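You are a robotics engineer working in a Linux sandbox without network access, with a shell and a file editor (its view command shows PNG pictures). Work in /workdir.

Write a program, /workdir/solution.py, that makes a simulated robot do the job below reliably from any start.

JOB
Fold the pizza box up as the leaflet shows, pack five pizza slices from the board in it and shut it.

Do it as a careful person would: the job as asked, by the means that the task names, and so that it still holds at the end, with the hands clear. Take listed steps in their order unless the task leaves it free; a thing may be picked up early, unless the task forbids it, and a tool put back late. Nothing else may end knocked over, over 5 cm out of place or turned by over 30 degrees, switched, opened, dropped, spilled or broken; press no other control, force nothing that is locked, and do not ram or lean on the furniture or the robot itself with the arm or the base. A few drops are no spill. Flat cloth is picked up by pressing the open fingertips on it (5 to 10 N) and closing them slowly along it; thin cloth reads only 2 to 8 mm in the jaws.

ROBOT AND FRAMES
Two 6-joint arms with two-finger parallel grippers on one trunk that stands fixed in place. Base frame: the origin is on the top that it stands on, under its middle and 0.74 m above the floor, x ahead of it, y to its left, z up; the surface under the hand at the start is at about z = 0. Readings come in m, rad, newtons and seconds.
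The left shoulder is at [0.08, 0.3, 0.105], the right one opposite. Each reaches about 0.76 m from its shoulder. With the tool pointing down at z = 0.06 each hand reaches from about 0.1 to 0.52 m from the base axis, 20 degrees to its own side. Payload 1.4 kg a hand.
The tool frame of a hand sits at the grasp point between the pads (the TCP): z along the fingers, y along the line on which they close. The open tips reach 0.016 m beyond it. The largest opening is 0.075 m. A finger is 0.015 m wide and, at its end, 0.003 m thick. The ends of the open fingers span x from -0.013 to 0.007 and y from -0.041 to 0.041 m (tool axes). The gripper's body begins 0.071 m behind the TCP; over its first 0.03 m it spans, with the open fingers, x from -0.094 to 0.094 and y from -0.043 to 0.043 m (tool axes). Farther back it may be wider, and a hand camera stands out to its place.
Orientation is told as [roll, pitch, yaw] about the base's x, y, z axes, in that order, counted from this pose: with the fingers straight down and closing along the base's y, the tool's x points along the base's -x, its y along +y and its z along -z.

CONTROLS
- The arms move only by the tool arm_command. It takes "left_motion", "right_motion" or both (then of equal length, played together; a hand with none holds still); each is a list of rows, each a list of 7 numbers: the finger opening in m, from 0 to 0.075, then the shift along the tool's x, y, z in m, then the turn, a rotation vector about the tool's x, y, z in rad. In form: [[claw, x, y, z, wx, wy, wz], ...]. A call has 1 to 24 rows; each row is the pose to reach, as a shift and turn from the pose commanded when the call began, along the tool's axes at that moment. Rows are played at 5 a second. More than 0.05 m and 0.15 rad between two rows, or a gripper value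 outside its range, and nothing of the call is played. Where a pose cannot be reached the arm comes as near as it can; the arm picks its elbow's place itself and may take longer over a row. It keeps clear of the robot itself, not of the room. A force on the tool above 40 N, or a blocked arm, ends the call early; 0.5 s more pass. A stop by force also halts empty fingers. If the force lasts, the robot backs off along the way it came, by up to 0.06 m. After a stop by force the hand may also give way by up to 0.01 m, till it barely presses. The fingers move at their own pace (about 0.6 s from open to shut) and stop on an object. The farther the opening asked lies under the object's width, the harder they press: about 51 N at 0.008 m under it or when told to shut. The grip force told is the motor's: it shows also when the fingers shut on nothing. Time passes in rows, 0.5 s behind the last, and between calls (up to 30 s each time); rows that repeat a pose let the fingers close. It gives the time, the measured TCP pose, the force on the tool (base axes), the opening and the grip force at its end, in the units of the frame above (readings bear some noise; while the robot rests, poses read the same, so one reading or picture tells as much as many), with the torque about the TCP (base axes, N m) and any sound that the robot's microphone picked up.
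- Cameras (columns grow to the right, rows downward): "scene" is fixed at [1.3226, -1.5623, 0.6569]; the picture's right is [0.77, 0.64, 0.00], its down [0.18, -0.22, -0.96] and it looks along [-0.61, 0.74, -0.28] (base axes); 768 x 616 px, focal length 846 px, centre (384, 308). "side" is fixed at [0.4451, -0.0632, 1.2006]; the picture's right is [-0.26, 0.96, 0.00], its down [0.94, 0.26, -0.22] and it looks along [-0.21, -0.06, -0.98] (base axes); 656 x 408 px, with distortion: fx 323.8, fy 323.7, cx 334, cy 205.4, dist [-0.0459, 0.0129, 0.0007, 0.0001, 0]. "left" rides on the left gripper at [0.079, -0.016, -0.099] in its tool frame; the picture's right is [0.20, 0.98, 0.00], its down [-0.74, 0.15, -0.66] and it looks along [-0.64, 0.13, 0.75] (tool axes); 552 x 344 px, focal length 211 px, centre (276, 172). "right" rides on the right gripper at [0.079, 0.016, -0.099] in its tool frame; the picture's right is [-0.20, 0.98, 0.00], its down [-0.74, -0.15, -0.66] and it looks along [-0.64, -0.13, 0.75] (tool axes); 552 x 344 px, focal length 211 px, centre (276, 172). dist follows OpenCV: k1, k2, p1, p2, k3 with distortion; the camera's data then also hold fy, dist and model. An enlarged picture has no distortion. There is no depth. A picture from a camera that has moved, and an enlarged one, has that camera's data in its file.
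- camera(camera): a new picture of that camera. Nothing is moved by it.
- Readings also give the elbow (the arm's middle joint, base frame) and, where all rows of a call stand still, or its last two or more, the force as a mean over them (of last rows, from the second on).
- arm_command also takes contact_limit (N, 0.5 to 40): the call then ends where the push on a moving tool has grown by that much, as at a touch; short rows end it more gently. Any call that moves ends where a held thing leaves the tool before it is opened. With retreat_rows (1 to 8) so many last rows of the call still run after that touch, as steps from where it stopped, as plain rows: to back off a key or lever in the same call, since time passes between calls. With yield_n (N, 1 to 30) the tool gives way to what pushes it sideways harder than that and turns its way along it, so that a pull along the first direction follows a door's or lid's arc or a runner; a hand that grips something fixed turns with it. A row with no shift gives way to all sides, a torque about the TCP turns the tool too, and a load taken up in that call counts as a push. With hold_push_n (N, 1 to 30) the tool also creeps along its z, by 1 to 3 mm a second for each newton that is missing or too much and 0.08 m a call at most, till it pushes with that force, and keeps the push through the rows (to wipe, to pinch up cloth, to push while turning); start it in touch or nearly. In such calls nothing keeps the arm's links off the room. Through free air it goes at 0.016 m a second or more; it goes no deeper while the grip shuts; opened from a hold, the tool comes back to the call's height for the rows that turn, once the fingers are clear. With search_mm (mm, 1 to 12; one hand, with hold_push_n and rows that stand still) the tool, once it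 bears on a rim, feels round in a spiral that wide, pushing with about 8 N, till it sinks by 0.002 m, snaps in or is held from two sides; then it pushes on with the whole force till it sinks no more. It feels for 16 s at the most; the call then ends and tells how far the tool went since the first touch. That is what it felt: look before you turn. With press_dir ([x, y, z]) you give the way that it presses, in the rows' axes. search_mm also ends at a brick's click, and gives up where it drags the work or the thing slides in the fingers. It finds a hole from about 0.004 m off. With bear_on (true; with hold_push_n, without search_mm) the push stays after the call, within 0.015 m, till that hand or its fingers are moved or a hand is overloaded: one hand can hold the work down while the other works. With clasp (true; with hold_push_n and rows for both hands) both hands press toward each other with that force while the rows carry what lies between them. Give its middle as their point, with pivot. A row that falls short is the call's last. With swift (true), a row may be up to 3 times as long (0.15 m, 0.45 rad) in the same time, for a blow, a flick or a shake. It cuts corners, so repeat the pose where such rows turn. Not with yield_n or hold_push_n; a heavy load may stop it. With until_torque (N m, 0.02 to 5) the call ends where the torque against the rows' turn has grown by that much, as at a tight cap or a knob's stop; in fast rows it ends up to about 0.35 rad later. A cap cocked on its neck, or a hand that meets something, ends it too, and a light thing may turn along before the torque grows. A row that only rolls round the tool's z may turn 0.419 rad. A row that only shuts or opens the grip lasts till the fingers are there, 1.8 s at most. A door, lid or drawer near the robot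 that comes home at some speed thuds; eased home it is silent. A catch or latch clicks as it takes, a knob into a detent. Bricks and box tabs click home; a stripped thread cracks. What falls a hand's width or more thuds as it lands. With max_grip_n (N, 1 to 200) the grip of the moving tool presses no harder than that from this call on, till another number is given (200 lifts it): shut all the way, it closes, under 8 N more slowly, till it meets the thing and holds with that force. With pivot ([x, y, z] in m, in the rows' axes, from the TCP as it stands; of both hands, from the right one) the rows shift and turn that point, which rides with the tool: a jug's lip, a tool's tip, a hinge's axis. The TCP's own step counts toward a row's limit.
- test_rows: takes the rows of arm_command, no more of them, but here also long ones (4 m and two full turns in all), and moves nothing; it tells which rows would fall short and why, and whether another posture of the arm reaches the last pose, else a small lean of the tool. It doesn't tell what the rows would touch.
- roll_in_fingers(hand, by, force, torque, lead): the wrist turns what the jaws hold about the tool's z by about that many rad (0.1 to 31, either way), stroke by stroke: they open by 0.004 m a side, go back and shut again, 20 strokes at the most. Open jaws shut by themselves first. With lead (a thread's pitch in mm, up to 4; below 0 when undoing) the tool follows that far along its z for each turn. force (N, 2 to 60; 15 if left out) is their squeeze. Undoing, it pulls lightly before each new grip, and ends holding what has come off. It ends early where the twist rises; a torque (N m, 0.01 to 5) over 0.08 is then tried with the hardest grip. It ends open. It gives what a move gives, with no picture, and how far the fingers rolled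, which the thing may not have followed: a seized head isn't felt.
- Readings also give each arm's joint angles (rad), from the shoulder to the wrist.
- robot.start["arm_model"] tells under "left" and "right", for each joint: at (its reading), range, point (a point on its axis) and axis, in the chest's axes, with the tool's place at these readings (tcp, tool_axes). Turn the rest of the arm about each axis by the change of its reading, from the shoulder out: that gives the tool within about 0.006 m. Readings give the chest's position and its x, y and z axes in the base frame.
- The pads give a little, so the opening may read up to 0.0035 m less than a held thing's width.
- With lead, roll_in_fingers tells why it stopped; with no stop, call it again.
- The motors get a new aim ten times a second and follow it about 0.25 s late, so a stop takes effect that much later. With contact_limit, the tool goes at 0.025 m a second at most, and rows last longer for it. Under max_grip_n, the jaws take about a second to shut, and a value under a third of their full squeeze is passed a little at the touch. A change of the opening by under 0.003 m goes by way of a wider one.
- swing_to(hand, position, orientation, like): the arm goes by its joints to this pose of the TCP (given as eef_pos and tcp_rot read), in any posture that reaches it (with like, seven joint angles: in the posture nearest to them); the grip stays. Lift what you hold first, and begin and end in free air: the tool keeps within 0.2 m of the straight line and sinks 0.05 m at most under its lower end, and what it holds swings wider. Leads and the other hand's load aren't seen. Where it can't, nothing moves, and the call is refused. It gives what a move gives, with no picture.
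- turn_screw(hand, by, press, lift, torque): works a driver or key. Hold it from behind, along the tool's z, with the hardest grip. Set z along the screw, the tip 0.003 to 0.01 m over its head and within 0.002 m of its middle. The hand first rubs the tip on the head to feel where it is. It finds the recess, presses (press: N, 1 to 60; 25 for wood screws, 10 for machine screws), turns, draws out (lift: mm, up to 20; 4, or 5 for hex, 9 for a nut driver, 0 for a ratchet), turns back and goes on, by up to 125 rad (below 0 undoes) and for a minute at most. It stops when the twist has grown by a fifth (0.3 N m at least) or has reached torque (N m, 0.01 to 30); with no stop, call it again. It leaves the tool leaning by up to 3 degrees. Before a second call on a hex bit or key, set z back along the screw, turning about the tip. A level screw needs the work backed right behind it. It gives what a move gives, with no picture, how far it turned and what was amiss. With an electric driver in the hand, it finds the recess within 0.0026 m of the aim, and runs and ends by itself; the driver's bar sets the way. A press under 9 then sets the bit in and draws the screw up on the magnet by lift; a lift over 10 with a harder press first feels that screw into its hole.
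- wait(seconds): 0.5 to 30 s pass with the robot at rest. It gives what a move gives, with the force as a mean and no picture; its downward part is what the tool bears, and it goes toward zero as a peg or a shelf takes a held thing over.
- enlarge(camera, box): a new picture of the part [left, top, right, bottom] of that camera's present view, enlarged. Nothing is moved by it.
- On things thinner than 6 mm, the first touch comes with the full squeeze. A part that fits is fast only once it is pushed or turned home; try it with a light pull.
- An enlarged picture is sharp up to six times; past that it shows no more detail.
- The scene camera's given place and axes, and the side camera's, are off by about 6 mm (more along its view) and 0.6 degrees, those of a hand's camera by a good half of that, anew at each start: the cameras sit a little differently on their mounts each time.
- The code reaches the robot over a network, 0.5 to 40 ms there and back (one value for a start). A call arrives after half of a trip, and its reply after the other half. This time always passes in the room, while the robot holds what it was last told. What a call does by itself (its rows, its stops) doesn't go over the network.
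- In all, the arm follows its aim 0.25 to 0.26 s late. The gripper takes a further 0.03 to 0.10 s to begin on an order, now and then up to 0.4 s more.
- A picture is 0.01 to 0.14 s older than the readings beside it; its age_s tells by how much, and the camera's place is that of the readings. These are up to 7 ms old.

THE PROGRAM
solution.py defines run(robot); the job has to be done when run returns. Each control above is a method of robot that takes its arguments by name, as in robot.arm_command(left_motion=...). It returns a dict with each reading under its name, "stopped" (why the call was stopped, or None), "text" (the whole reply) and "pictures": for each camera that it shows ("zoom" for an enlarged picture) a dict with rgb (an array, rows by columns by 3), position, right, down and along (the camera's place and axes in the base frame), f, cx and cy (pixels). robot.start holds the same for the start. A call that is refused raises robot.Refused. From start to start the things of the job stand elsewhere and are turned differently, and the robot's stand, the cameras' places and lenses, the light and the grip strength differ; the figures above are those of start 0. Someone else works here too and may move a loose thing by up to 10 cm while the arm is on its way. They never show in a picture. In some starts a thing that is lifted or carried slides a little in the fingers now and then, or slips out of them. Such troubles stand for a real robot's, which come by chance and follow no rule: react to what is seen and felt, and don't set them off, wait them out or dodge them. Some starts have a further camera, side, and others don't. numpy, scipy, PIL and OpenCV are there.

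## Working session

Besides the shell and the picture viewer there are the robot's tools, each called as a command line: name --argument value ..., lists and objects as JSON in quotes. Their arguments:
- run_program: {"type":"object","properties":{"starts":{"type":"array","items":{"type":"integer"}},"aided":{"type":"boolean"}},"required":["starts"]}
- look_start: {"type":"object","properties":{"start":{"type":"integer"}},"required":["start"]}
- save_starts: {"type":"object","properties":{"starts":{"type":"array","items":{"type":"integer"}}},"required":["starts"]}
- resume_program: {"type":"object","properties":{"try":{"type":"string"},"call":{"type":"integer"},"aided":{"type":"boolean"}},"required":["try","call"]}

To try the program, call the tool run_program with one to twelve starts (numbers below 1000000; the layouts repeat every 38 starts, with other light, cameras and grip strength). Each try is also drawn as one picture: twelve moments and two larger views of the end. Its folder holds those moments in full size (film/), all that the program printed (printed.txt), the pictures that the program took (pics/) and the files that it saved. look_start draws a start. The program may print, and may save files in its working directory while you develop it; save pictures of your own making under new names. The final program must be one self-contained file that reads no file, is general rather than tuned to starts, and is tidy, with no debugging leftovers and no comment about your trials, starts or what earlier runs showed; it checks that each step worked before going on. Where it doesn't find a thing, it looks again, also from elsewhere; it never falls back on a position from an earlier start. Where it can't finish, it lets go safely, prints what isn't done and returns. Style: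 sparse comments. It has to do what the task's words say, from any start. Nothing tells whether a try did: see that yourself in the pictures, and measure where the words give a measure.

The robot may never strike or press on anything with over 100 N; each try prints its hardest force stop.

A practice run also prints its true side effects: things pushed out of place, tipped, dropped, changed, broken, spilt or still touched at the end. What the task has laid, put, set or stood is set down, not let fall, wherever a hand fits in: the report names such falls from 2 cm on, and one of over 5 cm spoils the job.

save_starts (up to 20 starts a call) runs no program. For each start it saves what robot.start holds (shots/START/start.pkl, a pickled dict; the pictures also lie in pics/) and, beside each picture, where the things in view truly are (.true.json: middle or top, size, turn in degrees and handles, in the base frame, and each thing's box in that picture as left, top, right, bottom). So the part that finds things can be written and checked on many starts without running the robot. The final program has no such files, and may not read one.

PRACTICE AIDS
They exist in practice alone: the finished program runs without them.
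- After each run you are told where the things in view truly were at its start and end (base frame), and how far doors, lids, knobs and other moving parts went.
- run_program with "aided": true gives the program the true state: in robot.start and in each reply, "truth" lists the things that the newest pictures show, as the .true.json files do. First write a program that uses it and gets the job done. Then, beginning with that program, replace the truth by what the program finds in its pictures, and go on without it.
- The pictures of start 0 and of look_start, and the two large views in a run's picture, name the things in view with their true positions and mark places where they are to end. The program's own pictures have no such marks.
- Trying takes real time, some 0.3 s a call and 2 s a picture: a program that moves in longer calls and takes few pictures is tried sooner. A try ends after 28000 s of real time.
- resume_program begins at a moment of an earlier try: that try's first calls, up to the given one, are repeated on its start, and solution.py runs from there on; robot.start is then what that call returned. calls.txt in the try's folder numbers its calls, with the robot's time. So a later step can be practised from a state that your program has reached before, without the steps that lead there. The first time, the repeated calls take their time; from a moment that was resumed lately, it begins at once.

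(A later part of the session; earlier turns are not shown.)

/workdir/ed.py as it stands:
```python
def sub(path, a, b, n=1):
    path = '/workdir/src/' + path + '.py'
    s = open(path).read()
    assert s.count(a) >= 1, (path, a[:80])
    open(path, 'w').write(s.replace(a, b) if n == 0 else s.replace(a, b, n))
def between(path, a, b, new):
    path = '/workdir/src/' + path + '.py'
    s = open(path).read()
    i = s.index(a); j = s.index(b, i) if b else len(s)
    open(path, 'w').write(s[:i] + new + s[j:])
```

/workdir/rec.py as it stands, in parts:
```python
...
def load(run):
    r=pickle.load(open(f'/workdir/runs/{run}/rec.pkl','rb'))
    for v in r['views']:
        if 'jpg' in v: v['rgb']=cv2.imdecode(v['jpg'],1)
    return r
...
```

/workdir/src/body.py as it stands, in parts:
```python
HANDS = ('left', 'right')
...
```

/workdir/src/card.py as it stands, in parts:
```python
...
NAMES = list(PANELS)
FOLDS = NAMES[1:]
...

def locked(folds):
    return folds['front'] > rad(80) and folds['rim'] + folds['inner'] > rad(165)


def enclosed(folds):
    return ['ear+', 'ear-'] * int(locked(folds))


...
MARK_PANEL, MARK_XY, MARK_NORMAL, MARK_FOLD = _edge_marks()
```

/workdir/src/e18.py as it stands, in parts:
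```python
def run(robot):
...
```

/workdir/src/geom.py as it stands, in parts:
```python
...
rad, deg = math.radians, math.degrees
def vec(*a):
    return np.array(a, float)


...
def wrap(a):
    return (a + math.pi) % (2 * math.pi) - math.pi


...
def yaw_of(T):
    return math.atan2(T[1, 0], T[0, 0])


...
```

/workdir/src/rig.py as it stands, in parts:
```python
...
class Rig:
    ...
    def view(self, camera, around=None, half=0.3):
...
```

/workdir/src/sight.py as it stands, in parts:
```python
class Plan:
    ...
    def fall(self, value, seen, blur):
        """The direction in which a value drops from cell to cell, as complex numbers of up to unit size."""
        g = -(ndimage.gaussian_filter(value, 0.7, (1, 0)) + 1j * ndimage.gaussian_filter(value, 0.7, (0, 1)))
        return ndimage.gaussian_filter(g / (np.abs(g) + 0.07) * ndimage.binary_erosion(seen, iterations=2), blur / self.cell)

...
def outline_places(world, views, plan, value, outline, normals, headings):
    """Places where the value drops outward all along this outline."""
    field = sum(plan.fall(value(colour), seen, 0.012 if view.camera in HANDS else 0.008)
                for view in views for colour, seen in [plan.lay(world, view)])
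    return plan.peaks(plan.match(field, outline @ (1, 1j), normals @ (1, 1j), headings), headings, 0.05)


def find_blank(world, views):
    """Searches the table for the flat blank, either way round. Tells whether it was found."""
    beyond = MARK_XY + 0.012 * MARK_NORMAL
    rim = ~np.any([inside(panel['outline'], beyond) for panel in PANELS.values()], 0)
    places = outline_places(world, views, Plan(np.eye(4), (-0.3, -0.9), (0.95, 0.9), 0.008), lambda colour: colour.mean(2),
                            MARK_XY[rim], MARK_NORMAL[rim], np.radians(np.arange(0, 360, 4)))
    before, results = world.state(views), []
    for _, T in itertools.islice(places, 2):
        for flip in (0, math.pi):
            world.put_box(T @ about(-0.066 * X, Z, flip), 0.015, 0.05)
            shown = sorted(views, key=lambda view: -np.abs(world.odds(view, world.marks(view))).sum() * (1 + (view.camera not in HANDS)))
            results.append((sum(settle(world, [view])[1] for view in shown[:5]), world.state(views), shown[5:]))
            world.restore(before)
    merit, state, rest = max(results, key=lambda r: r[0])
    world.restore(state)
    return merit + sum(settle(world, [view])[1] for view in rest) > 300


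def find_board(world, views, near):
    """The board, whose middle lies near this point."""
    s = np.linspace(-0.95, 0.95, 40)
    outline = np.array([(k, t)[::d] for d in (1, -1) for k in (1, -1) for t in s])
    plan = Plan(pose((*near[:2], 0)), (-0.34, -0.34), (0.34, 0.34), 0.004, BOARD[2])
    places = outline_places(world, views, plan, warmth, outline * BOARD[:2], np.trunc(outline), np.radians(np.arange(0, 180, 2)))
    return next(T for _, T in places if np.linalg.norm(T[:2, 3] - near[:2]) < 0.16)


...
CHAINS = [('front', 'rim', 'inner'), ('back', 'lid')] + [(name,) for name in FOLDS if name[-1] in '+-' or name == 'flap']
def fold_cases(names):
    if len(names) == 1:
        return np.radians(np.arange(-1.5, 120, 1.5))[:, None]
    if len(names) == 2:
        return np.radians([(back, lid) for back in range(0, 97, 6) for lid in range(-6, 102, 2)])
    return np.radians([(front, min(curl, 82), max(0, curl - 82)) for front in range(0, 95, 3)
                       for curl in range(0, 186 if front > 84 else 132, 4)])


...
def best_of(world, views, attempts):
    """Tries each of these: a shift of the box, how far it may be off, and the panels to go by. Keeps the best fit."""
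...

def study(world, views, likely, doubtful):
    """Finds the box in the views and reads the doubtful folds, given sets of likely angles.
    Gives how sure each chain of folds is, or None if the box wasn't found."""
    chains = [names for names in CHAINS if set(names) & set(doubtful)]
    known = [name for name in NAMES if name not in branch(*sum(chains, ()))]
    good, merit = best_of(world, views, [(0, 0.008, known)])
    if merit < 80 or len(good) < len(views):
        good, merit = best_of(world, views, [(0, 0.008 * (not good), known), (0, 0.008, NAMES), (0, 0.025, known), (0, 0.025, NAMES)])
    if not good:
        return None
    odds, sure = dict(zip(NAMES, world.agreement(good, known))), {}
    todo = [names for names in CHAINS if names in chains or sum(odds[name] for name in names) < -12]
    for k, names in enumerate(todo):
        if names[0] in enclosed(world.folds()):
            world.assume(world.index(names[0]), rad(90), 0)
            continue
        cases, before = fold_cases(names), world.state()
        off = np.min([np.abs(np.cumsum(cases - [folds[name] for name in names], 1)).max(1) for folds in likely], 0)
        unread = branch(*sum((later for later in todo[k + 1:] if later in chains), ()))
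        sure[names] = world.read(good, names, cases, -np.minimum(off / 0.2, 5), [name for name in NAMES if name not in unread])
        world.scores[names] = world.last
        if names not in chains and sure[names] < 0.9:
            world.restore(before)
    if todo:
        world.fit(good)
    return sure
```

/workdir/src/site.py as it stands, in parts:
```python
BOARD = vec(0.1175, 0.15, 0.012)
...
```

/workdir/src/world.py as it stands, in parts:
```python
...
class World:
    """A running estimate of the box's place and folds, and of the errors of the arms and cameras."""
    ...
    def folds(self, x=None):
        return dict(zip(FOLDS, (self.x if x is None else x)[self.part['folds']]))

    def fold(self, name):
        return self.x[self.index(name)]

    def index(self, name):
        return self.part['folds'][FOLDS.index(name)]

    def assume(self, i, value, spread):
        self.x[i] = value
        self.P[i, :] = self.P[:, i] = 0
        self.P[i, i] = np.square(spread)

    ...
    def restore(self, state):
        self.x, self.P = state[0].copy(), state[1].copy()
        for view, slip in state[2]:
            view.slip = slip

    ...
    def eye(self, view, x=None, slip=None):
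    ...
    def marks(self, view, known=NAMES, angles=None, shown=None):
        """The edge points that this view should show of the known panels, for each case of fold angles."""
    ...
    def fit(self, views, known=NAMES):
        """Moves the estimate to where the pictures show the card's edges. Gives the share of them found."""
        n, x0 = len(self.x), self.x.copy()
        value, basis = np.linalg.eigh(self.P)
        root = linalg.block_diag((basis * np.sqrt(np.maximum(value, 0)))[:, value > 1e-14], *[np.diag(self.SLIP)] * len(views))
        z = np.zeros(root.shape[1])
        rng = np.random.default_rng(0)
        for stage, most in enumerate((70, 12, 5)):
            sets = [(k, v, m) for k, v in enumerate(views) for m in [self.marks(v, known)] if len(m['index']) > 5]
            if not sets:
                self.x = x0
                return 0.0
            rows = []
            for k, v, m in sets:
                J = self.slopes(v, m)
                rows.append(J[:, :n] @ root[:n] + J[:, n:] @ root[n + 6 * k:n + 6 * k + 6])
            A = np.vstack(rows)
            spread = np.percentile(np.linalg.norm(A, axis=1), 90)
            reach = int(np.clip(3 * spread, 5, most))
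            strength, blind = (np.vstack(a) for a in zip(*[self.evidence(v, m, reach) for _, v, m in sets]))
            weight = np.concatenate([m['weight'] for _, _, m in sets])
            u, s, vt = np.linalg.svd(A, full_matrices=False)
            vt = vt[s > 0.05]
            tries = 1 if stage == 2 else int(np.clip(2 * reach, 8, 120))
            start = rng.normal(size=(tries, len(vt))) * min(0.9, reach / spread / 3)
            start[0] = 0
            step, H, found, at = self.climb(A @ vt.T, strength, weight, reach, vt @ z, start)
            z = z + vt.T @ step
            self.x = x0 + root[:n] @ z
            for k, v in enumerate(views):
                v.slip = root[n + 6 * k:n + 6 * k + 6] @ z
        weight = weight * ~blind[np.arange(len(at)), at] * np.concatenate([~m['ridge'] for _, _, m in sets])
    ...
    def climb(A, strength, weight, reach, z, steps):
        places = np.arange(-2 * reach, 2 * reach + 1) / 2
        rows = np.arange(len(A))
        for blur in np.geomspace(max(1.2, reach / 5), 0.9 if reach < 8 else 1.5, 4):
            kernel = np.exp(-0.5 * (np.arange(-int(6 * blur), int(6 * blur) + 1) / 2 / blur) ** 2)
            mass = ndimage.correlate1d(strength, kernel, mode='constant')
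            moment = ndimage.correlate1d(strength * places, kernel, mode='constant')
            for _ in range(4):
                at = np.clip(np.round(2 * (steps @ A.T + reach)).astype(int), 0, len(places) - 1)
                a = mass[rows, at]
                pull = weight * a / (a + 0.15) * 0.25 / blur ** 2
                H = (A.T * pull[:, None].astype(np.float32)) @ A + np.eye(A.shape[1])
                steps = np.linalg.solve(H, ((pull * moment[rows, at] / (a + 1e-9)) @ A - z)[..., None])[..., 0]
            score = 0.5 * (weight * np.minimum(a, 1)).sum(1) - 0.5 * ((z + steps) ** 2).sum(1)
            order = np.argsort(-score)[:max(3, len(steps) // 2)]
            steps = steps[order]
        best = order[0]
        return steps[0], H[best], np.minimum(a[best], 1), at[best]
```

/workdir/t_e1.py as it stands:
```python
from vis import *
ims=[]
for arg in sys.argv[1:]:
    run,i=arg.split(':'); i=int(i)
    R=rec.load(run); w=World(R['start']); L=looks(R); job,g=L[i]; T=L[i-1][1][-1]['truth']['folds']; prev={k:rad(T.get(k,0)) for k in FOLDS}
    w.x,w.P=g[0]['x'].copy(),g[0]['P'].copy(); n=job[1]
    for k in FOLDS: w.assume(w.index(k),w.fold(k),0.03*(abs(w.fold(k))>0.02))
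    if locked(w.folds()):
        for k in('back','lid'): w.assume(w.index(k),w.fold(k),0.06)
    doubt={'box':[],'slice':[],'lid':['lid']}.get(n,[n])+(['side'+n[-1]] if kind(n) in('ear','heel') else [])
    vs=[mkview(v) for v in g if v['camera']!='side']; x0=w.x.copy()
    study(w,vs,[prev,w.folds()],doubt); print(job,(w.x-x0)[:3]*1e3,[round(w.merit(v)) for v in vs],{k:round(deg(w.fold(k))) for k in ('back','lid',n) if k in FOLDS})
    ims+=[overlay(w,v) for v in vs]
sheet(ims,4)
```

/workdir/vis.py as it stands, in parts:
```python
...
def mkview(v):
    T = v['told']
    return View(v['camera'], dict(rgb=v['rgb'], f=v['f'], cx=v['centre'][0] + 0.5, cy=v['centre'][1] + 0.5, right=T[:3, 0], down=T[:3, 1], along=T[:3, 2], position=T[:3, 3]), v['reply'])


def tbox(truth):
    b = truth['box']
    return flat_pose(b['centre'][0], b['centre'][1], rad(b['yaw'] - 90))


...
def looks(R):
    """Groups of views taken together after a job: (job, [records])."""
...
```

```bash
cd /workdir; cat fake.py; sed -n 1,60p src/ops.py; grep -n "^def \|^[A-Z_]* *=" src/ops.py | sed -n 8,60p
```

```text
"""Kinematic stand-in for the robot, to test the planning."""
import pickle, sys, json, glob, time
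for f in 'geom kin card body world space rig ops site plan jobs sight packer dev'.split():
    exec(open(f'/workdir/src/{f}.py').read())
LOG = sys.stdout
TABLES = {}
def things(n):
    T = {}; sl = {}
    for f in glob.glob(f'/workdir/shots/{n}/pics/*.true.json'):
        for t in json.load(open(f))['things']:
            T[t['name']] = t
            if t['name'] == 'pizza slice': sl[tuple(t['centre'])] = t
    return T, list(sl.values())
class Fake:
    class Refused(Exception): pass
    def __init__(self, n):
        self.start = pickle.load(open(f'/workdir/shots/{n}/start.pkl', 'rb'))
        self.chain = {h: Chain(self.start, h) for h in HANDS}
        self.T = {h: read_pose(self.start, h) for h in HANDS}
        self.w = {h: 0.075 for h in HANDS}
        self.t = 0
    def reply(self):
        r = dict(stopped=None, text='heard: click', time=self.t)
        for h in HANDS:
            r[h + '_eef_pos'] = self.T[h][:3, 3]; r[h + '_tcp_rot'] = Rotation.from_matrix(self.T[h][:3, :3] @ DOWN).as_euler('xyz')
            r[h + '_joint angles'] = np.insert(self.chain[h].joints([self.T[h]])[0][0], 2, 0)
            r[h + '_width'] = self.w[h]; r[h + '_force'] = np.zeros(3); r[h + '_gripper_force'] = 0
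        return r
    def arm_command(self, **a):
        for h in HANDS:
            if h + '_motion' in a:
                row = a[h + '_motion'][-1]
                self.T[h] = self.T[h] @ pose(row[1:4], turn(row[4:], 1.0)); self.w[h] = max(row[0], 0.042 if a.get('max_grip_n') == 6.5 else 0.003)
                self.t += 0.5 + 0.2 * len(a[h + '_motion'])
        return self.reply()
    def swing_to(self, hand, position, orientation, like):
        self.T[hand] = pose(position, Rotation.from_euler('xyz', orientation).as_matrix() @ DOWN)
        return self.reply()
def feel(self, hand, step, spot, height, stay=0):
    self.move(hand, step); return 0.0
Rig.feel = feel
Hands.play = _play
Hands.take_hold = _take
Hands.check_box = lambda self, hand: self.world.box()
Hands.check_slice = lambda self, hand, piece: piece
def setup(n):
    T, sl = things(n)
    g = Hands(Fake(n)); w = g.world
    TRUTH.update(box=T['pizza box'], board=T.get('board') or dict(centre=np.mean([t['centre'] for t in sl],0),yaw=sl[0]['yaw']), slices=sl)
    g.site = true_site()
    g.site.table, g.site.half = pickle.load(open('/workdir/tables.pkl', 'rb'))[n]
    w.put_box(true_box())
    return g
def restore(n):
    g = setup(n)
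    a, g.world.x, g.site.slices, g.robot.T, g.robot.w, g.aim0, g.holding = pickle.load(open(f'/workdir/fail{n}.pkl', 'rb'))
    g.now = g.robot.reply()
    for h in HANDS: g.rebase(h, g.robot.w[h])
    return g, a
def go(n):
    g = setup(n); w = g.world
    a = dict.fromkeys(FOLDS, 0.0)
    picks = None; snags = 0
    for _ in range(70):
        if picks is None or len(picks) != len(g.site.slices): picks = [g.picks(p) for p in g.site.slices]
        jobs = coming_jobs(a, picks)
        if not jobs: print('DONE', round(g.now['time']), 'cpu', round(time.process_time())); break
        t = time.process_time()
        ready = ready_jobs(jobs)
        state = pickle.dumps((a, w.x, g.site.slices, g.robot.T, g.robot.w, None, g.holding))
        try:
            choice = g.choose(ready)
            if choice:
                job, h = choice[:2]
                g.job_name = job.name
                g.perform(*choice)
                a.update(job.after); a.update({k: max(v, choice[2].moves[-1].leaves[k]) if v > 60 else choice[2].moves[-1].leaves[k] for k, v in job.after.items() if job.name[0] == 'crack'})
                for name, v in a.items(): w.assume(w.index(name), rad(v), 0)
                print(f'{job.name[0]} {job.name[1]} {h[0]} cost {choice[2].cost:.1f} t={g.now["time"]:.0f} cpu {time.process_time() - t:.1f}', flush=True)
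            else:
                g.job_name = ('drag', 'box')
                h = g.relocate(jobs, ready)
                print(f'#{h[0]}', *(w.x[:3] * [1e3, 1e3, 57.3]).round().astype(int), f'cpu {time.process_time() - t:.1f}', flush=True)
        except Snag as e:
            print('SNAG', e, [j.name for j in ready], flush=True)
            open(f'/workdir/fail{n}.pkl', 'wb').write(state)
            g.tries[g.job_name] += 1; snags += 1
            if 'place' in str(e) or snags > 3: break
if __name__ == '__main__':
    SAID.add('heard: click'); log = lambda *a: None
    go(int(sys.argv[1]))


# The ways to work the card, all in the box's frame. Angles are in degrees here.
WIDTH = {'side': 0.0492, 'wing': 0.0411, 'flap': 0.0413, 'inner': 0.0537}
PLACES = {'side': (0, -0.04, 0.04), 'wing': (-0.215, -0.235, -0.195), 'flap': (0, -0.04, 0.04, -0.08, 0.08),
          'inner': (0, -0.035, 0.035, -0.07, 0.07)}


def kind(name):
    return name.rstrip('+-')


def sign(name):
    return -1 if name[-1] == '-' else 1


def frames_at(angles):
    return panel_frames({name: rad(a) for name, a in angles.items()})


def span(a, b, step):
    return np.linspace(a, b, 2 + int(abs(b - a) / step))


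def toward(angle):
    return vec(math.cos(rad(angle)), 0, math.sin(rad(angle)))


def behind(edge, spot, normal):
    """Where a fingertip has to be to bear on a panel at the spot, or with its pad on the panel's edge."""
    return spot - max(0, (spot - edge) @ normal) * normal


class Move:
    """Steps played in one go, which leave these angles. With feel, a touch-down. With aside, the other hand's fingertips go to
    these places (x, z). With pinches, card has to be in the jaws at the end. The moves `again` follow till the readings pass the test."""

    def __init__(self, *steps, feel=None, aside=(), pinches=False, leaves=None, till=None, again=(), **options):
        self.steps, self.feel, self.aside, self.leaves, self.options = steps, feel, aside, leaves or {}, options
        self.pinches, self.till, self.again = pinches, till, again


class Way:
    """One way to do a job: its moves, what speaks against it, the spots that need the table under them, and the card's sweep."""

    def __init__(self, *moves, cost=0.0, ground=(), sweep=(), hands=HANDS, pitch=None):
        self.hands, self.pitch = hands, pitch
        self.moves, self.cost, self.ground, self.sweep = moves, cost, np.reshape(ground, (-1, 3)), np.reshape(sweep, (-1, 4))
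        self.steps = [s for m in moves for s in m.steps]
        self.Ts = np.array([s.T for s in self.steps])
        self.spans = np.array([s.span for s in self.steps])


def outline_balls(angles, names, radius):
    frames = frames_at(angles)
    points = [apply(frames[n], np.insert(MARK_XY[MARK_PANEL == NAMES.index(n)][::4], 2, 0, 1)) for n in names]
    return np.insert(np.vstack(points), 3, radius, 1)


@functools.cache
29:def behind(edge, spot, normal):
54:def outline_balls(angles, names, radius):
61:def panel_sweep(name):
85:def lever(name, s, flip, rest, dip, top=48):
108:def press_over(name, s, flip, rest, top, roll):
129:def flatten(name, s, flip, rest, top):
151:def sprung(angle):
156:def turn_ear(name, flip, lean, side, now, top):
175:FINGER_EDGE = np.vstack([np.linspace((x0, 0, 0), (x1, 0, -0.048), 25) for x0, x1 in ((0.0065, 0.007), (-0.004, -0.052))])
178:def tuck(name, flip, pitch, side, now, top):
208:def wall_spot(front, curl, reach, s):
214:def raise_front(s, flip, front, curl, tilt):
238:def lock_front(s, flip, front, curl, tilt):
286:BERTHS = [(-0.078, -0.086), (-0.022, -0.044), (0.02, -0.002), (0.064, 0.04), (0.091, 0.083)]
287:PITCHES = (0, 15, -15, 28, -28)
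290:def slice_grip(pitch, flip):
294:def lay_slice(berth, pitch, flip, hands):
307:def lid_angles(total, rest=(0, 0)):
314:def lid_sweep(top):
319:def raise_lid(wing, flip, first, top, pitches):
336:STOP = (0.0845, 0.03)
337:STEER = [(0.105, 0.035), (0.108, 0.09), (0.088, 0.083), (0.074, 0.074), (0.064, 0.071), (0.056, 0.07)]
340:def shut_lid(s, flip, rest, tilts, lean):
```

```bash
cd /workdir; sed -n 206,368p src/ops.py
```

```text
def wall_spot(front, curl, reach, s):
    """A spot on the outside of the inner wall."""
    bend = min(0.85 * curl, 45 + curl / 4)
    return apply(frames_at({'front': front, 'rim': bend, 'inner': curl - bend})['inner'], (0.1348 + reach, s, 0))


def raise_front(s, flip, front, curl, tilt):
    """The shut fingers scoop the inner wall's edge up and swing it on round the front wall's crease."""
    R = axes(toward(270 - tilt), flip * toward(-tilt))

    def step(tip, push=0, up=0):
        return Step(tip_pose(tip, R, -flip * 0.003), 0, -push * X + up * Z)

    def swung(by):
        crease = vec(0.079, s, 0)
        return crease + turn(-Y, rad(by)) @ (tips[-1] - crease)

    edge, most = wall_spot(front, curl, 0.047, s), OPT.get('swing', 38)
    start = vec(edge[0] + 0.014, s, max(0.006 * math.sin(rad(tilt)), edge[2] - 0.022))
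    tips = np.array([wall_spot(front + k * (41 - front), curl + k * max(0, 35 - curl), 0.047, s) for k in np.linspace(0, 1, 9)]) - (0.003, 0, 0.02)
    tips[:, 2] = np.maximum(tips[:, 2], start[2] + 0.001)
    return Way(Move(step(start + 0.04 * toward(90 - tilt) + 0.02 * Z)),
               Move(step(start), feel=(0, flip * 0.003, TIP) if start[2] < 0.0031 else None),
               Move(step(start + 0.001 * Z), *[step(tip, 5, 4 - k / 2) for k, tip in enumerate(tips)], pace=0.01, rest=1),
               Move(*[step(swung(by), 5) for by in span(0, most, 6)[1:]], pace=0.01, rest=6),
               Move(*[step(swung(by), max(0, by / 8)) for by in span(most, -10, 12)[1:]], step(swung(-10) + 0.035 * X + 0.01 * Z),
                    step(swung(-10) + 0.04 * X + 0.04 * Z), pace=0.02, leaves={'front': 35}),
               cost=(30 - tilt) / 30, ground=[vec(0.07, s, 0), start])


def lock_front(s, flip, front, curl, tilt):
    """The leading fingertip pushes the front wall against the held side and rides the inner wall over and down.
    Then the jaws pinch both walls and work the tabs over the floor till they click."""
    def step(tip, tilt, width, push=0, press=0, jaw=None):
        R = axes(toward(270 - tilt), flip * toward(-tilt))
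        return Step(tip_pose(tip, R, -flip * width / 2), width if jaw is None else jaw, -push * X - press * Z, tip, width)

    def spot(f, c, reach=None):
        root, tip = wall_spot(f, c, 0, s), wall_spot(f, c, reach or np.interp(c, (100, 135), (0.03, 0.04)), s)
        return root + (tip - root) * (min(1, (0.077 - root[2]) / (tip[2] - root[2])) if tip[2] > 0.077 else 1)

    def pushing(f, off=0.0):
        lean = np.interp(f, (60, 88), (tilt, 0))
        tip = behind(wall_spot(f, curl, 0.048, s), spot(f, curl, 0.03 - 0.012 * bent), toward(193 - lean)) + (0.003 + off) * toward(90 * bent)
        return step(tip, lean, wide, *((0, 0) if off else (np.interp(f, (front, 90), (1, 5)) + 3 * bent, 12 * bent)))

    def folding(c):
        c = max(c, curl + 12 * bent)
        tip, lean = spot(90, c) + np.interp(c, (60, 90), (0.002, 0)) * X, np.interp(c, (110, 150), (0, -5))
        width = min(wide, np.interp(c, (80, 100, 130), (0.06, 0.02, 0)) + (vec(0.0805, s, 0.052) - tip) @ toward(-lean))
        return step(tip, lean, width, np.interp(c, (60, 120), (5, 3)), np.interp(c, (min(curl, 55), 60, 120, 160), (2, 10, 10, 4)))

    def pinch(lean=0, press=0):
        return step(home, lean, 0.01, 2, press, 0)

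    def rock(press, grip):
        return Move(*[pinch(lean, press) for lean in (0, -15, -15, 5, 5, -15, -15, 5, 5, 0)], rest=1, max_grip_n=grip)

    wide, bent, curl = 0.056, np.interp(curl, (55, 90), (0, 1)), min(curl, 120)
    front = min(front - 12 * (1 - bent), 55 + 25 * bent)
    start, home = pushing(front, 0.022), spot(90, 180)
    sweep = [(*wall_spot(90, c, 0.05, v), 0.006) for c in range(0, 180, 15) for v in np.linspace(-0.12, 0.12, 17)]
    down = [folding(c) for c in span(100, 135, 6)[1:]]
    ease = Move(*map(folding, (120, 105, 90, 76, 76, 76, 84, 92, 92, 80, 80, 88, 96, 100, 100)), *down, rest=1)
    return Way(Move(Step(shifted(start.T, 0.04 * Z), wide)),
               Move(start, rest=1),
               Move(*map(pushing, span(front, 90, 6)), pace=0.008, rest=2, max_grip_n=200),
               Move(*map(folding, span(min(curl + 5, 70), 75, 6)), pace=0.005, rest=1),
               Move(*map(folding, (80, 84, 88, 92, 92, 80, 80, 88, 96, 96, 84, 84, 92, 96, 100)), pace=0.005, rest=2),
               Move(*down, rest=1, till=lambda reply, hand: reply[hand + '_force'][2] < 18, again=[ease] * 3),
               Move(*map(folding, span(135, 160, 7)[1:]), rest=1),
               Move(pinch(-5), rest=5, till=lambda reply, hand: reply['clicks'] >= 2,
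                    again=[rock(0, 200), rock(8, 14), rock(0, 30), rock(10, 8), rock(10, 200), rock(8, 14)]),
               Move(pinch(), *[step(home - 0.012 * X + z * Z, 0, 0.034) for z in (0, 0, 0, 0.06)], max_grip_n=200),
               cost=(20 - tilt) / 30 + abs(s) * 5, ground=[vec(0.07, s, 0)], sweep=sweep)


# Where each slice is lowered across the box, and where it is then slid to, up to its neighbour.
BERTHS = [(-0.078, -0.086), (-0.022, -0.044), (0.02, -0.002), (0.064, 0.04), (0.091, 0.083)]
PITCHES = (0, 15, -15, 28, -28)


def slice_grip(pitch, flip):
    return tip_pose(vec(0, 0, 0.009), axes(-Z, flip * X) @ turn(Y, rad(pitch)))


def lay_slice(berth, pitch, flip, hands):
    """Slides a slice up to the last one with the fingertips just above that, and lets it settle."""
    def at(v, lift, jaw=0.0):
        return Step(pose((-0.003, v, THICK + lift), turn(Z, math.pi / 2)) @ slice_grip(pitch, flip), jaw, span=max(jaw, 0.038))

    (first, last), low = BERTHS[berth], 0.012 if berth else 0.001
    return Way(Move(at(first, 0.07)),
               Move(at(first, 0.028), rest=1),
               Move(at(first, low), at(first, low), at(last, low), pace=0.006, rest=2),
               Move(*[at(last, low, 0.048)] * 3, at(last, 0.04, 0.048), at(last, 0.07, 0.048), pace=0.015),
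               cost=abs(pitch) / 40, ground=[vec(0, last, 0)], hands=hands, pitch=pitch)


def lid_angles(total, rest=(0, 0)):
    """How the back wall's crease and the lid's share a turn, from where they rest."""
    lid = max(total - 89, rest[1] + 12 * np.clip((total - sum(rest)) / (101 - rest[0]), 0, 1) ** 2)
    return {'back': total - lid, 'lid': lid}


@functools.cache
def lid_sweep(top):
    return np.vstack([outline_balls({**lid_angles(total), 'flap': 65, 'wing+': 88, 'wing-': 88}, ('lid', 'flap', 'wing+', 'wing-'), 0.002)
                      for total in span(12, top, 8)])


def raise_lid(wing, flip, first, top, pitches):
    """Pinches a wing lightly, so that it can turn in the fingers, and raises the back wall and the lid by it."""
    def at(total, jaw=0, back=0.0):
        pin = apply(frames_at({**lid_angles(total), wing: 93})[wing], (-0.213, sign(wing) * 0.15, THICK / 2))
        up = toward(90 - np.interp(total, (0, top), pitches))
        return Step(tip_pose(pin + (back - 0.009) * up, axes(-up + 0.05 * sign(wing) * Y, flip * Y)), jaw)

    rest = max(first, 0.5 * (top - 25))
    return Way(Move(at(first, 0.04, 0.04)),
               Move(at(first, 0.04), rest=1),
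               Move(at(first), rest=4, max_grip_n=15, pinches=True),
               Move(*map(at, span(first, top, 6)[1:]), rest=6, leaves=lid_angles(top)),
               Move(*map(at, span(top, rest, 8)[1:]), at(rest, 0.036), at(rest, 0.036), at(rest, 0.036, 0.05), leaves={'back': rest, 'lid': 0}),
               cost=(95 - top) / 25 + abs(pitches[0]) / 100, sweep=lid_sweep(top))


# The fingertips that keep the box from sliding while the lid is swung over, and their way from there round the flap (x, z).
STOP = (0.0845, 0.03)
STEER = [(0.105, 0.035), (0.108, 0.09), (0.088, 0.083), (0.074, 0.074), (0.064, 0.071), (0.056, 0.07)]


def shut_lid(s, flip, rest, tilts, lean):
    """The rear finger swings the lid over; the other hand steers the flap in behind the front wall."""
    def lid_spot(total, reach):
        return apply(frames_at(lid_angles(total, rest))['lid'], (-0.1282 - reach, s, 0))

    def pushing(total, force=2, off=0.0):
        tilt = np.interp(total, (40, 100, 150), tilts)
        R = turn(X, -flip * rad(lean)) @ turn(Y, -rad(tilt)) @ axes(-Z, flip * X)
        rear = behind(lid_spot(total, 0.1495), lid_spot(total, np.interp(total - rest[1], (60, 92, 160), (0.123, 0.088, 0.112))), toward(tilt))
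        rear -= np.interp(total, (0, 60), (0.012, 0)) * Z
        rear += max(0, 0.004 - rear[2]) * Z + off * toward(np.interp(total, (90, 150), (180, 110)))
        return Step(tip_pose(rear, R, -flip * OPEN / 2), OPEN, force * toward(90 - total), rear)

    first = min(sum(rest), 150)
    near = pushing(first, 0, 0.022)
    free = min(Space(card_slabs(np.eye(4), {**{n: rad(a) for n, a in lid_angles(t, rest).items()}, 'flap': 1.1}))
               .clearance(hand_balls(pushing(t).T, OPEN)[FINGERS:]).min() for t in span(max(first, 60), 160, 15))
    return Way(Move(Step(shifted(near.T, -0.05 * near.T[:3, 2]), OPEN)),
               Move(near, rest=1),
               Move(*map(pushing, span(first, max(first, 120), 6)), pace=0.018, leaves=lid_angles(120)),
               Move(*[pushing(t, 3) for t in span(max(first, 120), OPT.get('ajar', 159), 5)[1:]], pace=0.01, rest=2),
               Move(aside=STEER, pace=0.008, rest=2),
               Move(pushing(167, 5), pace=0.004, rest=2),
               Move(aside=[(0.075, 0.072), (0.115, 0.085)], pace=0.012),
               Move(pushing(174, 9), pushing(180, OPT.get('home', 12)), pace=0.004, rest=OPT.get('stay', 15)),
               Move(pushing(180, 0), pushing(180, 0, 0.012), pace=0.003, rest=2),
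               Move(pushing(180, 0, 0.06), leaves=lid_angles(180)),
               cost=abs(lean) / 40 + abs(s) * 5 + (25 - tilts[1]) / 40 + (100 * max(0, 0.015 - free) if free > 0.004 else np.inf),
               sweep=lid_sweep(160))
```

```bash
cd /workdir; python3 - <<'EOF'
from ed import *
sub('sight','''    return np.radians([(front, min(curl, 82), max(0, curl - 82)) for front in range(0, 95, 3)
                       for curl in range(0, 186 if front > 84 else 132, 4)])
''','''    loose = [(front, min(curl, 82), max(0, curl - 82)) for front in range(0, 95, 3) for curl in range(0, 128, 4)]
    return np.radians(loose + [[LOCKED[name] for name in names]])
''')
sub('card','def locked(folds):','''LOCKED = {'front': 89.5, 'rim': 83, 'inner': 96, 'side+': 89.5, 'side-': 89.5, 'ear+': 90, 'ear-': 90}


def locked(folds):''')
sub('sight','''        if names[0] in enclosed(world.folds()):
            world.assume(world.index(names[0]), rad(90), 0)
            continue
''','''        if names[0] in LOCKED and locked(world.folds()) and not (names == CHAINS[0] and names in chains):
            continue
''')
sub('sight','''            world.restore(before)
    if todo:
''','''            world.restore(before)
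        if locked(world.folds()):
            for name, angle in LOCKED.items():
                world.assume(world.index(name), rad(angle), 0.05 if name in ('rim', 'inner') else 0.008)
    if todo:
''')
sub('sight','def study(world, views, likely, doubtful):','''ROUND_ABOUT = [vec(0.07 * math.cos(a), 0.07 * math.sin(a), 0) for a in np.radians(np.arange(0, 360, 60))] + [0.3 * Z, -0.3 * Z]


def study(world, views, likely, doubtful, wide=False):''')
sub('sight','''    if not good:
        return None
''','''    if wide and not good:
        good = best_of(world, views, [(move, 0.03, panels) for move in ROUND_ABOUT for panels in {tuple(known), tuple(NAMES)}])[0]
    if not good:
        return None
''')
sub('sight','''(0.34, 0.34), 0.004, BOARD[2])''','''(0.34, 0.34), 0.004, BOARD[2] * 0.7)''')
sub('sight','''    field = sum(plan.fall(value(colour), seen, 0.012 if view.camera in HANDS else 0.008)
''','''    field = sum(plan.fall(value(colour), seen, 0.012 if view.camera in HANDS else 0.008) * (0.5 if view.camera == 'scene' else 1)
''')
EOF
cat > t_h.py <<'EOF'
from vis import *
rng=np.random.default_rng(1)
for arg in sys.argv[1:]:
    run,*I=arg.split(':'); R=rec.load(run); w=World(R['start']); L=looks(R)
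    for i in map(int,I):
        job,g=L[abs(i)]; w.x,w.P=g[0]['x'].copy(),g[0]['P'].copy(); T=g[-1]['truth']
        if i<0:
            a=rng.uniform(0,6.3); w.x[:3]+=(0.095*math.cos(a),0.095*math.sin(a),rng.normal()*0.15)
        for k in FOLDS: w.assume(w.index(k),w.fold(k),0.03*(abs(w.fold(k))>0.02))
        e=lambda: np.r_[(w.x[:2]-T['box']['centre'][:2])*1e3,deg(wrap(w.x[2]-yaw_of(tbox(T))))].round()
        e0=e(); t=time.time(); s=study(w,[mkview(v) for v in g[:2]],[w.folds()],[],True); print(run,i,job[0],e0,e(),s is not None,round(time.time()-t),flush=True)
EOF
export OMP_NUM_THREADS=1; (python3 t_h.py 045_start41:18:-1:-8:-15:-25:-35 045_start43:24:25:53 > e1.txt & python3 t_h.py 045_start90:43:-3:-12:-22:-30:-38 045_start52:-5:-28 > e2.txt; wait); cat e1.txt e2.txt
```

```text
045_start41 18 drag [-5.  2. -2.] [-5.  2. -2.] False 15
045_start41 -1 pry [-86. -27.   8.] [-7. -1. -0.] True 13
045_start41 -8 crack [ 54.  72. -10.] [14.  4. -0.] True 8
045_start41 -15 pry [-36.  92.   5.] [-8. -4. -0.] True 14
045_start41 -25 pry [ 41. -88.   6.] [ 41. -88.   6.] False 15
045_start41 -35 pack1 [-95. -30.   3.] [ -2. -13.  -1.] True 5
045_start43 24 drag [-26.  48.   5.] [-26.  48.   5.] False 12
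045_start43 25 drag [ 38. -25.  -2.] [ 1.  0. -0.] True 13
045_start43 53 drag [-4. -3. -1.] [-4. -3. -1.] False 14
045_start90 43 drag [-11.   5.  -6.] [-11.   5.  -6.] False 14
045_start90 -3 press [-106.   -7.    7.] [-10.   1.  -0.] True 9
045_start90 -12 tuck [ 50.  74. -11.] [-9. -0. -0.] True 11
045_start90 -22 pry [-40.  90.   5.] [-13.  -0.  -0.] True 13
045_start90 -30 pry [ 37. -80.   6.] [-14.  -0.  -1.] True 11
045_start90 -38 pack2 [-101.  -31.    3.] [-10.   1.   0.] True 15
045_start52 -5 pry [  -1. -100.    4.] [  3. -10.  -0.] True 5
045_start52 -28 flatten [-78.  81.   1.] [-8.  8. -0.] True 14
```

```bash
cd /workdir; export OMP_NUM_THREADS=1; python3 t_e1.py 045_start41:18 045_start90:43; python3 - <<'EOF'
from vis import *
import cProfile,pstats
R=rec.load('045_start39'); w=World(R['start']); L=looks(R)
def f():
  for i in (3,8,16,25,38):
    job,g=L[i]; w.x,w.P=g[0]['x'].copy(),g[0]['P'].copy()
    for k in FOLDS: w.assume(w.index(k),w.fold(k),0.03*(abs(w.fold(k))>0.02))
    study(w,[mkview(v) for v in g],[w.folds()],[job[1]])
cProfile.run('f()','/tmp/p'); pstats.Stats('/tmp/p').sort_stats('cumtime').print_stats(22)
EOF
```

```text
('drag', 'box') [0. 0. 0.] [-270, -483] {'back': -1, 'lid': 0}
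('drag', 'box') [0. 0. 0.] [-354, -1154] {'back': 18, 'lid': 20}
Tue Dec 22 04:13:14 2026    /tmp/p

         1241454 function calls (1241424 primitive calls) in 19.109 seconds

   Ordered by: cumulative time
   List reduced from 360 to 22 due to restriction <22>

   ncalls  tottime  percall  cumtime  percall filename:lineno(function)
        1    0.000    0.000   19.110   19.110 {built-in method builtins.exec}
        1    0.000    0.000   19.109   19.109 <string>:1(<module>)
        1    0.002    0.002   19.109   19.109 <stdin>:4(f)
        5    0.001    0.000   18.931    3.786 src/sight.py:207(study)
       21    0.169    0.008   17.359    0.827 src/world.py:335(fit)
        7    0.000    0.000   15.719    2.246 src/sight.py:190(best_of)
       13    0.001    0.000   15.717    1.209 src/sight.py:177(settle)
       63    6.291    0.100    8.832    0.140 src/world.py:377(climb)
      174    1.036    0.006    3.765    0.022 src/world.py:237(evidence)
      174    0.143    0.001    2.729    0.016 src/world.py:315(slopes)
     1722    2.210    0.001    2.210    0.001 {built-in method scipy.ndimage._nd_image.correlate1d}
      246    1.048    0.004    2.163    0.009 src/world.py:197(marks)
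     1578    0.118    0.000    1.560    0.001 src/world.py:60(sample)
      246    0.046    0.000    1.255    0.005 src/world.py:260(tan)
     3398    0.046    0.000    1.162    0.000 src/world.py:156(eye)
      984    0.438    0.000    1.130    0.001 src/world.py:263(<genexpr>)
        4    0.006    0.001    1.079    0.270 src/world.py:293(read)
     2188    0.055    0.000    1.029    0.000 src/world.py:193(frames)
     1594    0.030    0.000    0.841    0.001 src/world.py:124(tool)
     1593    0.841    0.001    0.841    0.001 {remap}
```

View /workdir/pics/m.png

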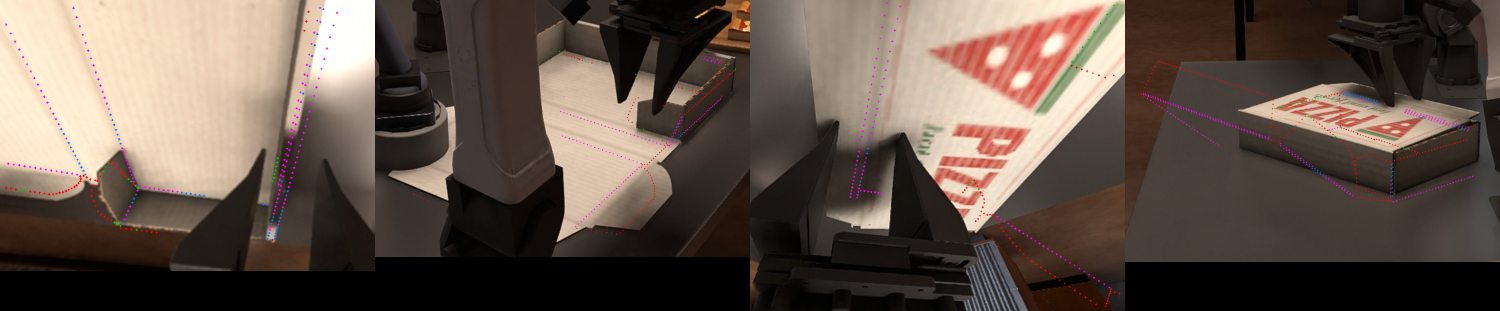

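```bash
cd /workdir; export OMP_NUM_THREADS=1; python3 - <<'EOF'
from ed import *
sub('world','''        for stage, most in enumerate((70, 12, 5)):
            sets = [(k, v, m) for k, v in enumerate(views) for m in [self.marks(v, known)] if len(m['index']) > 5]
''','''        for stage, (most, thin, least) in enumerate(((70, 3, 1.5), (12, 2, 0.5), (5, 1, 0.05))):
            shown = np.arange(len(MARK_XY)) % thin == 0
            sets = [(k, v, m) for k, v in enumerate(views) for m in [self.marks(v, known, shown=shown)] if len(m['index']) > 2]
''')
sub('world','''            weight = np.concatenate([m['weight'] for _, _, m in sets])
            u, s, vt = np.linalg.svd(A, full_matrices=False)
            vt = vt[s > 0.05]
''','''            weight = thin * np.concatenate([m['weight'] for _, _, m in sets])
            power, vt = np.linalg.eigh(A.T @ A)
            vt = vt.T[power > least ** 2]
''')
sub('world','''        rows = np.arange(len(A))
        for blur in''','''        rows, pairs = np.arange(len(A)), (A[:, :, None] * A[:, None]).reshape(len(A), -1).astype(np.float32)
        for blur in''')
sub('world','''            mass = ndimage.correlate1d(strength, kernel, mode='constant')
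            moment = ndimage.correlate1d(strength * places, kernel, mode='constant')
''','''            mass, moment = (np.abs(cv2.filter2D(a, -1, kernel[None], borderType=0)) for a in (strength, strength * (places + reach)))
            moment -= reach * mass
''')
sub('world',"H = (A.T * pull[:, None].astype(np.float32)) @ A + np.eye(A.shape[1])","H = (pull.astype(np.float32) @ pairs).reshape(len(steps), len(z), len(z)) + np.eye(len(z))")
EOF
python3 - <<'EOF'
from vis import *
import cProfile,pstats
R=rec.load('045_start41'); job,g=looks(R)[18]; print(g[-1]['truth']['box'],g[0]['x'][:3], {k:round(a) for k,a in g[-1]['truth']['folds'].items()},{k:round(deg(a)) for k,a in zip(FOLDS,g[0]['x'][6:20])})
R=rec.load('045_start39'); w=World(R['start']); L=looks(R)
def f():
  for i in (3,8,16,25,38):
    job,g=L[i]; w.x,w.P=g[0]['x'].copy(),g[0]['P'].copy()
    for k in FOLDS: w.assume(w.index(k),w.fold(k),0.03*(abs(w.fold(k))>0.02))
    study(w,[mkview(v) for v in g],[w.folds()],[job[1]])
cProfile.run('f()','/tmp/p'); pstats.Stats('/tmp/p').sort_stats('cumtime').print_stats(14)
EOF
```

```text
{'name': 'pizza box', 'centre': [0.277, 0.096, 0.002], 'size': [0.253, 0.158, 0.003], 'yaw': 136.0, 'tilt': 0, 'foot_top_z': [0.0, 0.003]} [0.3 0.1 0.8] {'inner': 91, 'rim': 88, 'front': 89, 'ear+': 90, 'ear-': 90, 'heel-': 88, 'wing-': 0, 'side-': 90, 'side+': 89, 'back': 0, 'heel+': 87, 'wing+': 0, 'lid': 0, 'flap': 0} {'front': 89, 'rim': 89, 'inner': 90, 'back': -1, 'lid': 0, 'flap': 0, 'side+': 88, 'ear+': 90, 'heel+': 85, 'wing+': 0, 'side-': 71, 'ear-': 90, 'heel-': 85, 'wing-': 0}
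Tue Dec 22 04:13:51 2026    /tmp/p

         908411 function calls (908381 primitive calls) in 7.536 seconds

   Ordered by: cumulative time
   List reduced from 362 to 14 due to restriction <14>

   ncalls  tottime  percall  cumtime  percall filename:lineno(function)
        1    0.000    0.000    7.536    7.536 {built-in method builtins.exec}
        1    0.000    0.000    7.536    7.536 <string>:1(<module>)
        1    0.001    0.001    7.536    7.536 <stdin>:5(f)
        5    0.001    0.000    7.388    1.478 src/sight.py:207(study)
       16    0.101    0.006    6.193    0.387 src/world.py:335(fit)
        6    0.000    0.000    5.336    0.889 src/sight.py:190(best_of)
        9    0.001    0.000    5.335    0.593 src/sight.py:177(settle)
       48    0.733    0.015    2.243    0.047 src/world.py:378(climb)
      132    0.076    0.001    1.611    0.012 src/world.py:315(slopes)
      132    0.378    0.003    1.558    0.012 src/world.py:237(evidence)
      190    0.693    0.004    1.431    0.008 src/world.py:197(marks)
      576    0.034    0.000    1.296    0.002 src/world.py:384(<genexpr>)
      384    1.262    0.003    1.262    0.003 {filter2D}
        4    0.004    0.001    0.849    0.212 src/world.py:293(read)
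```

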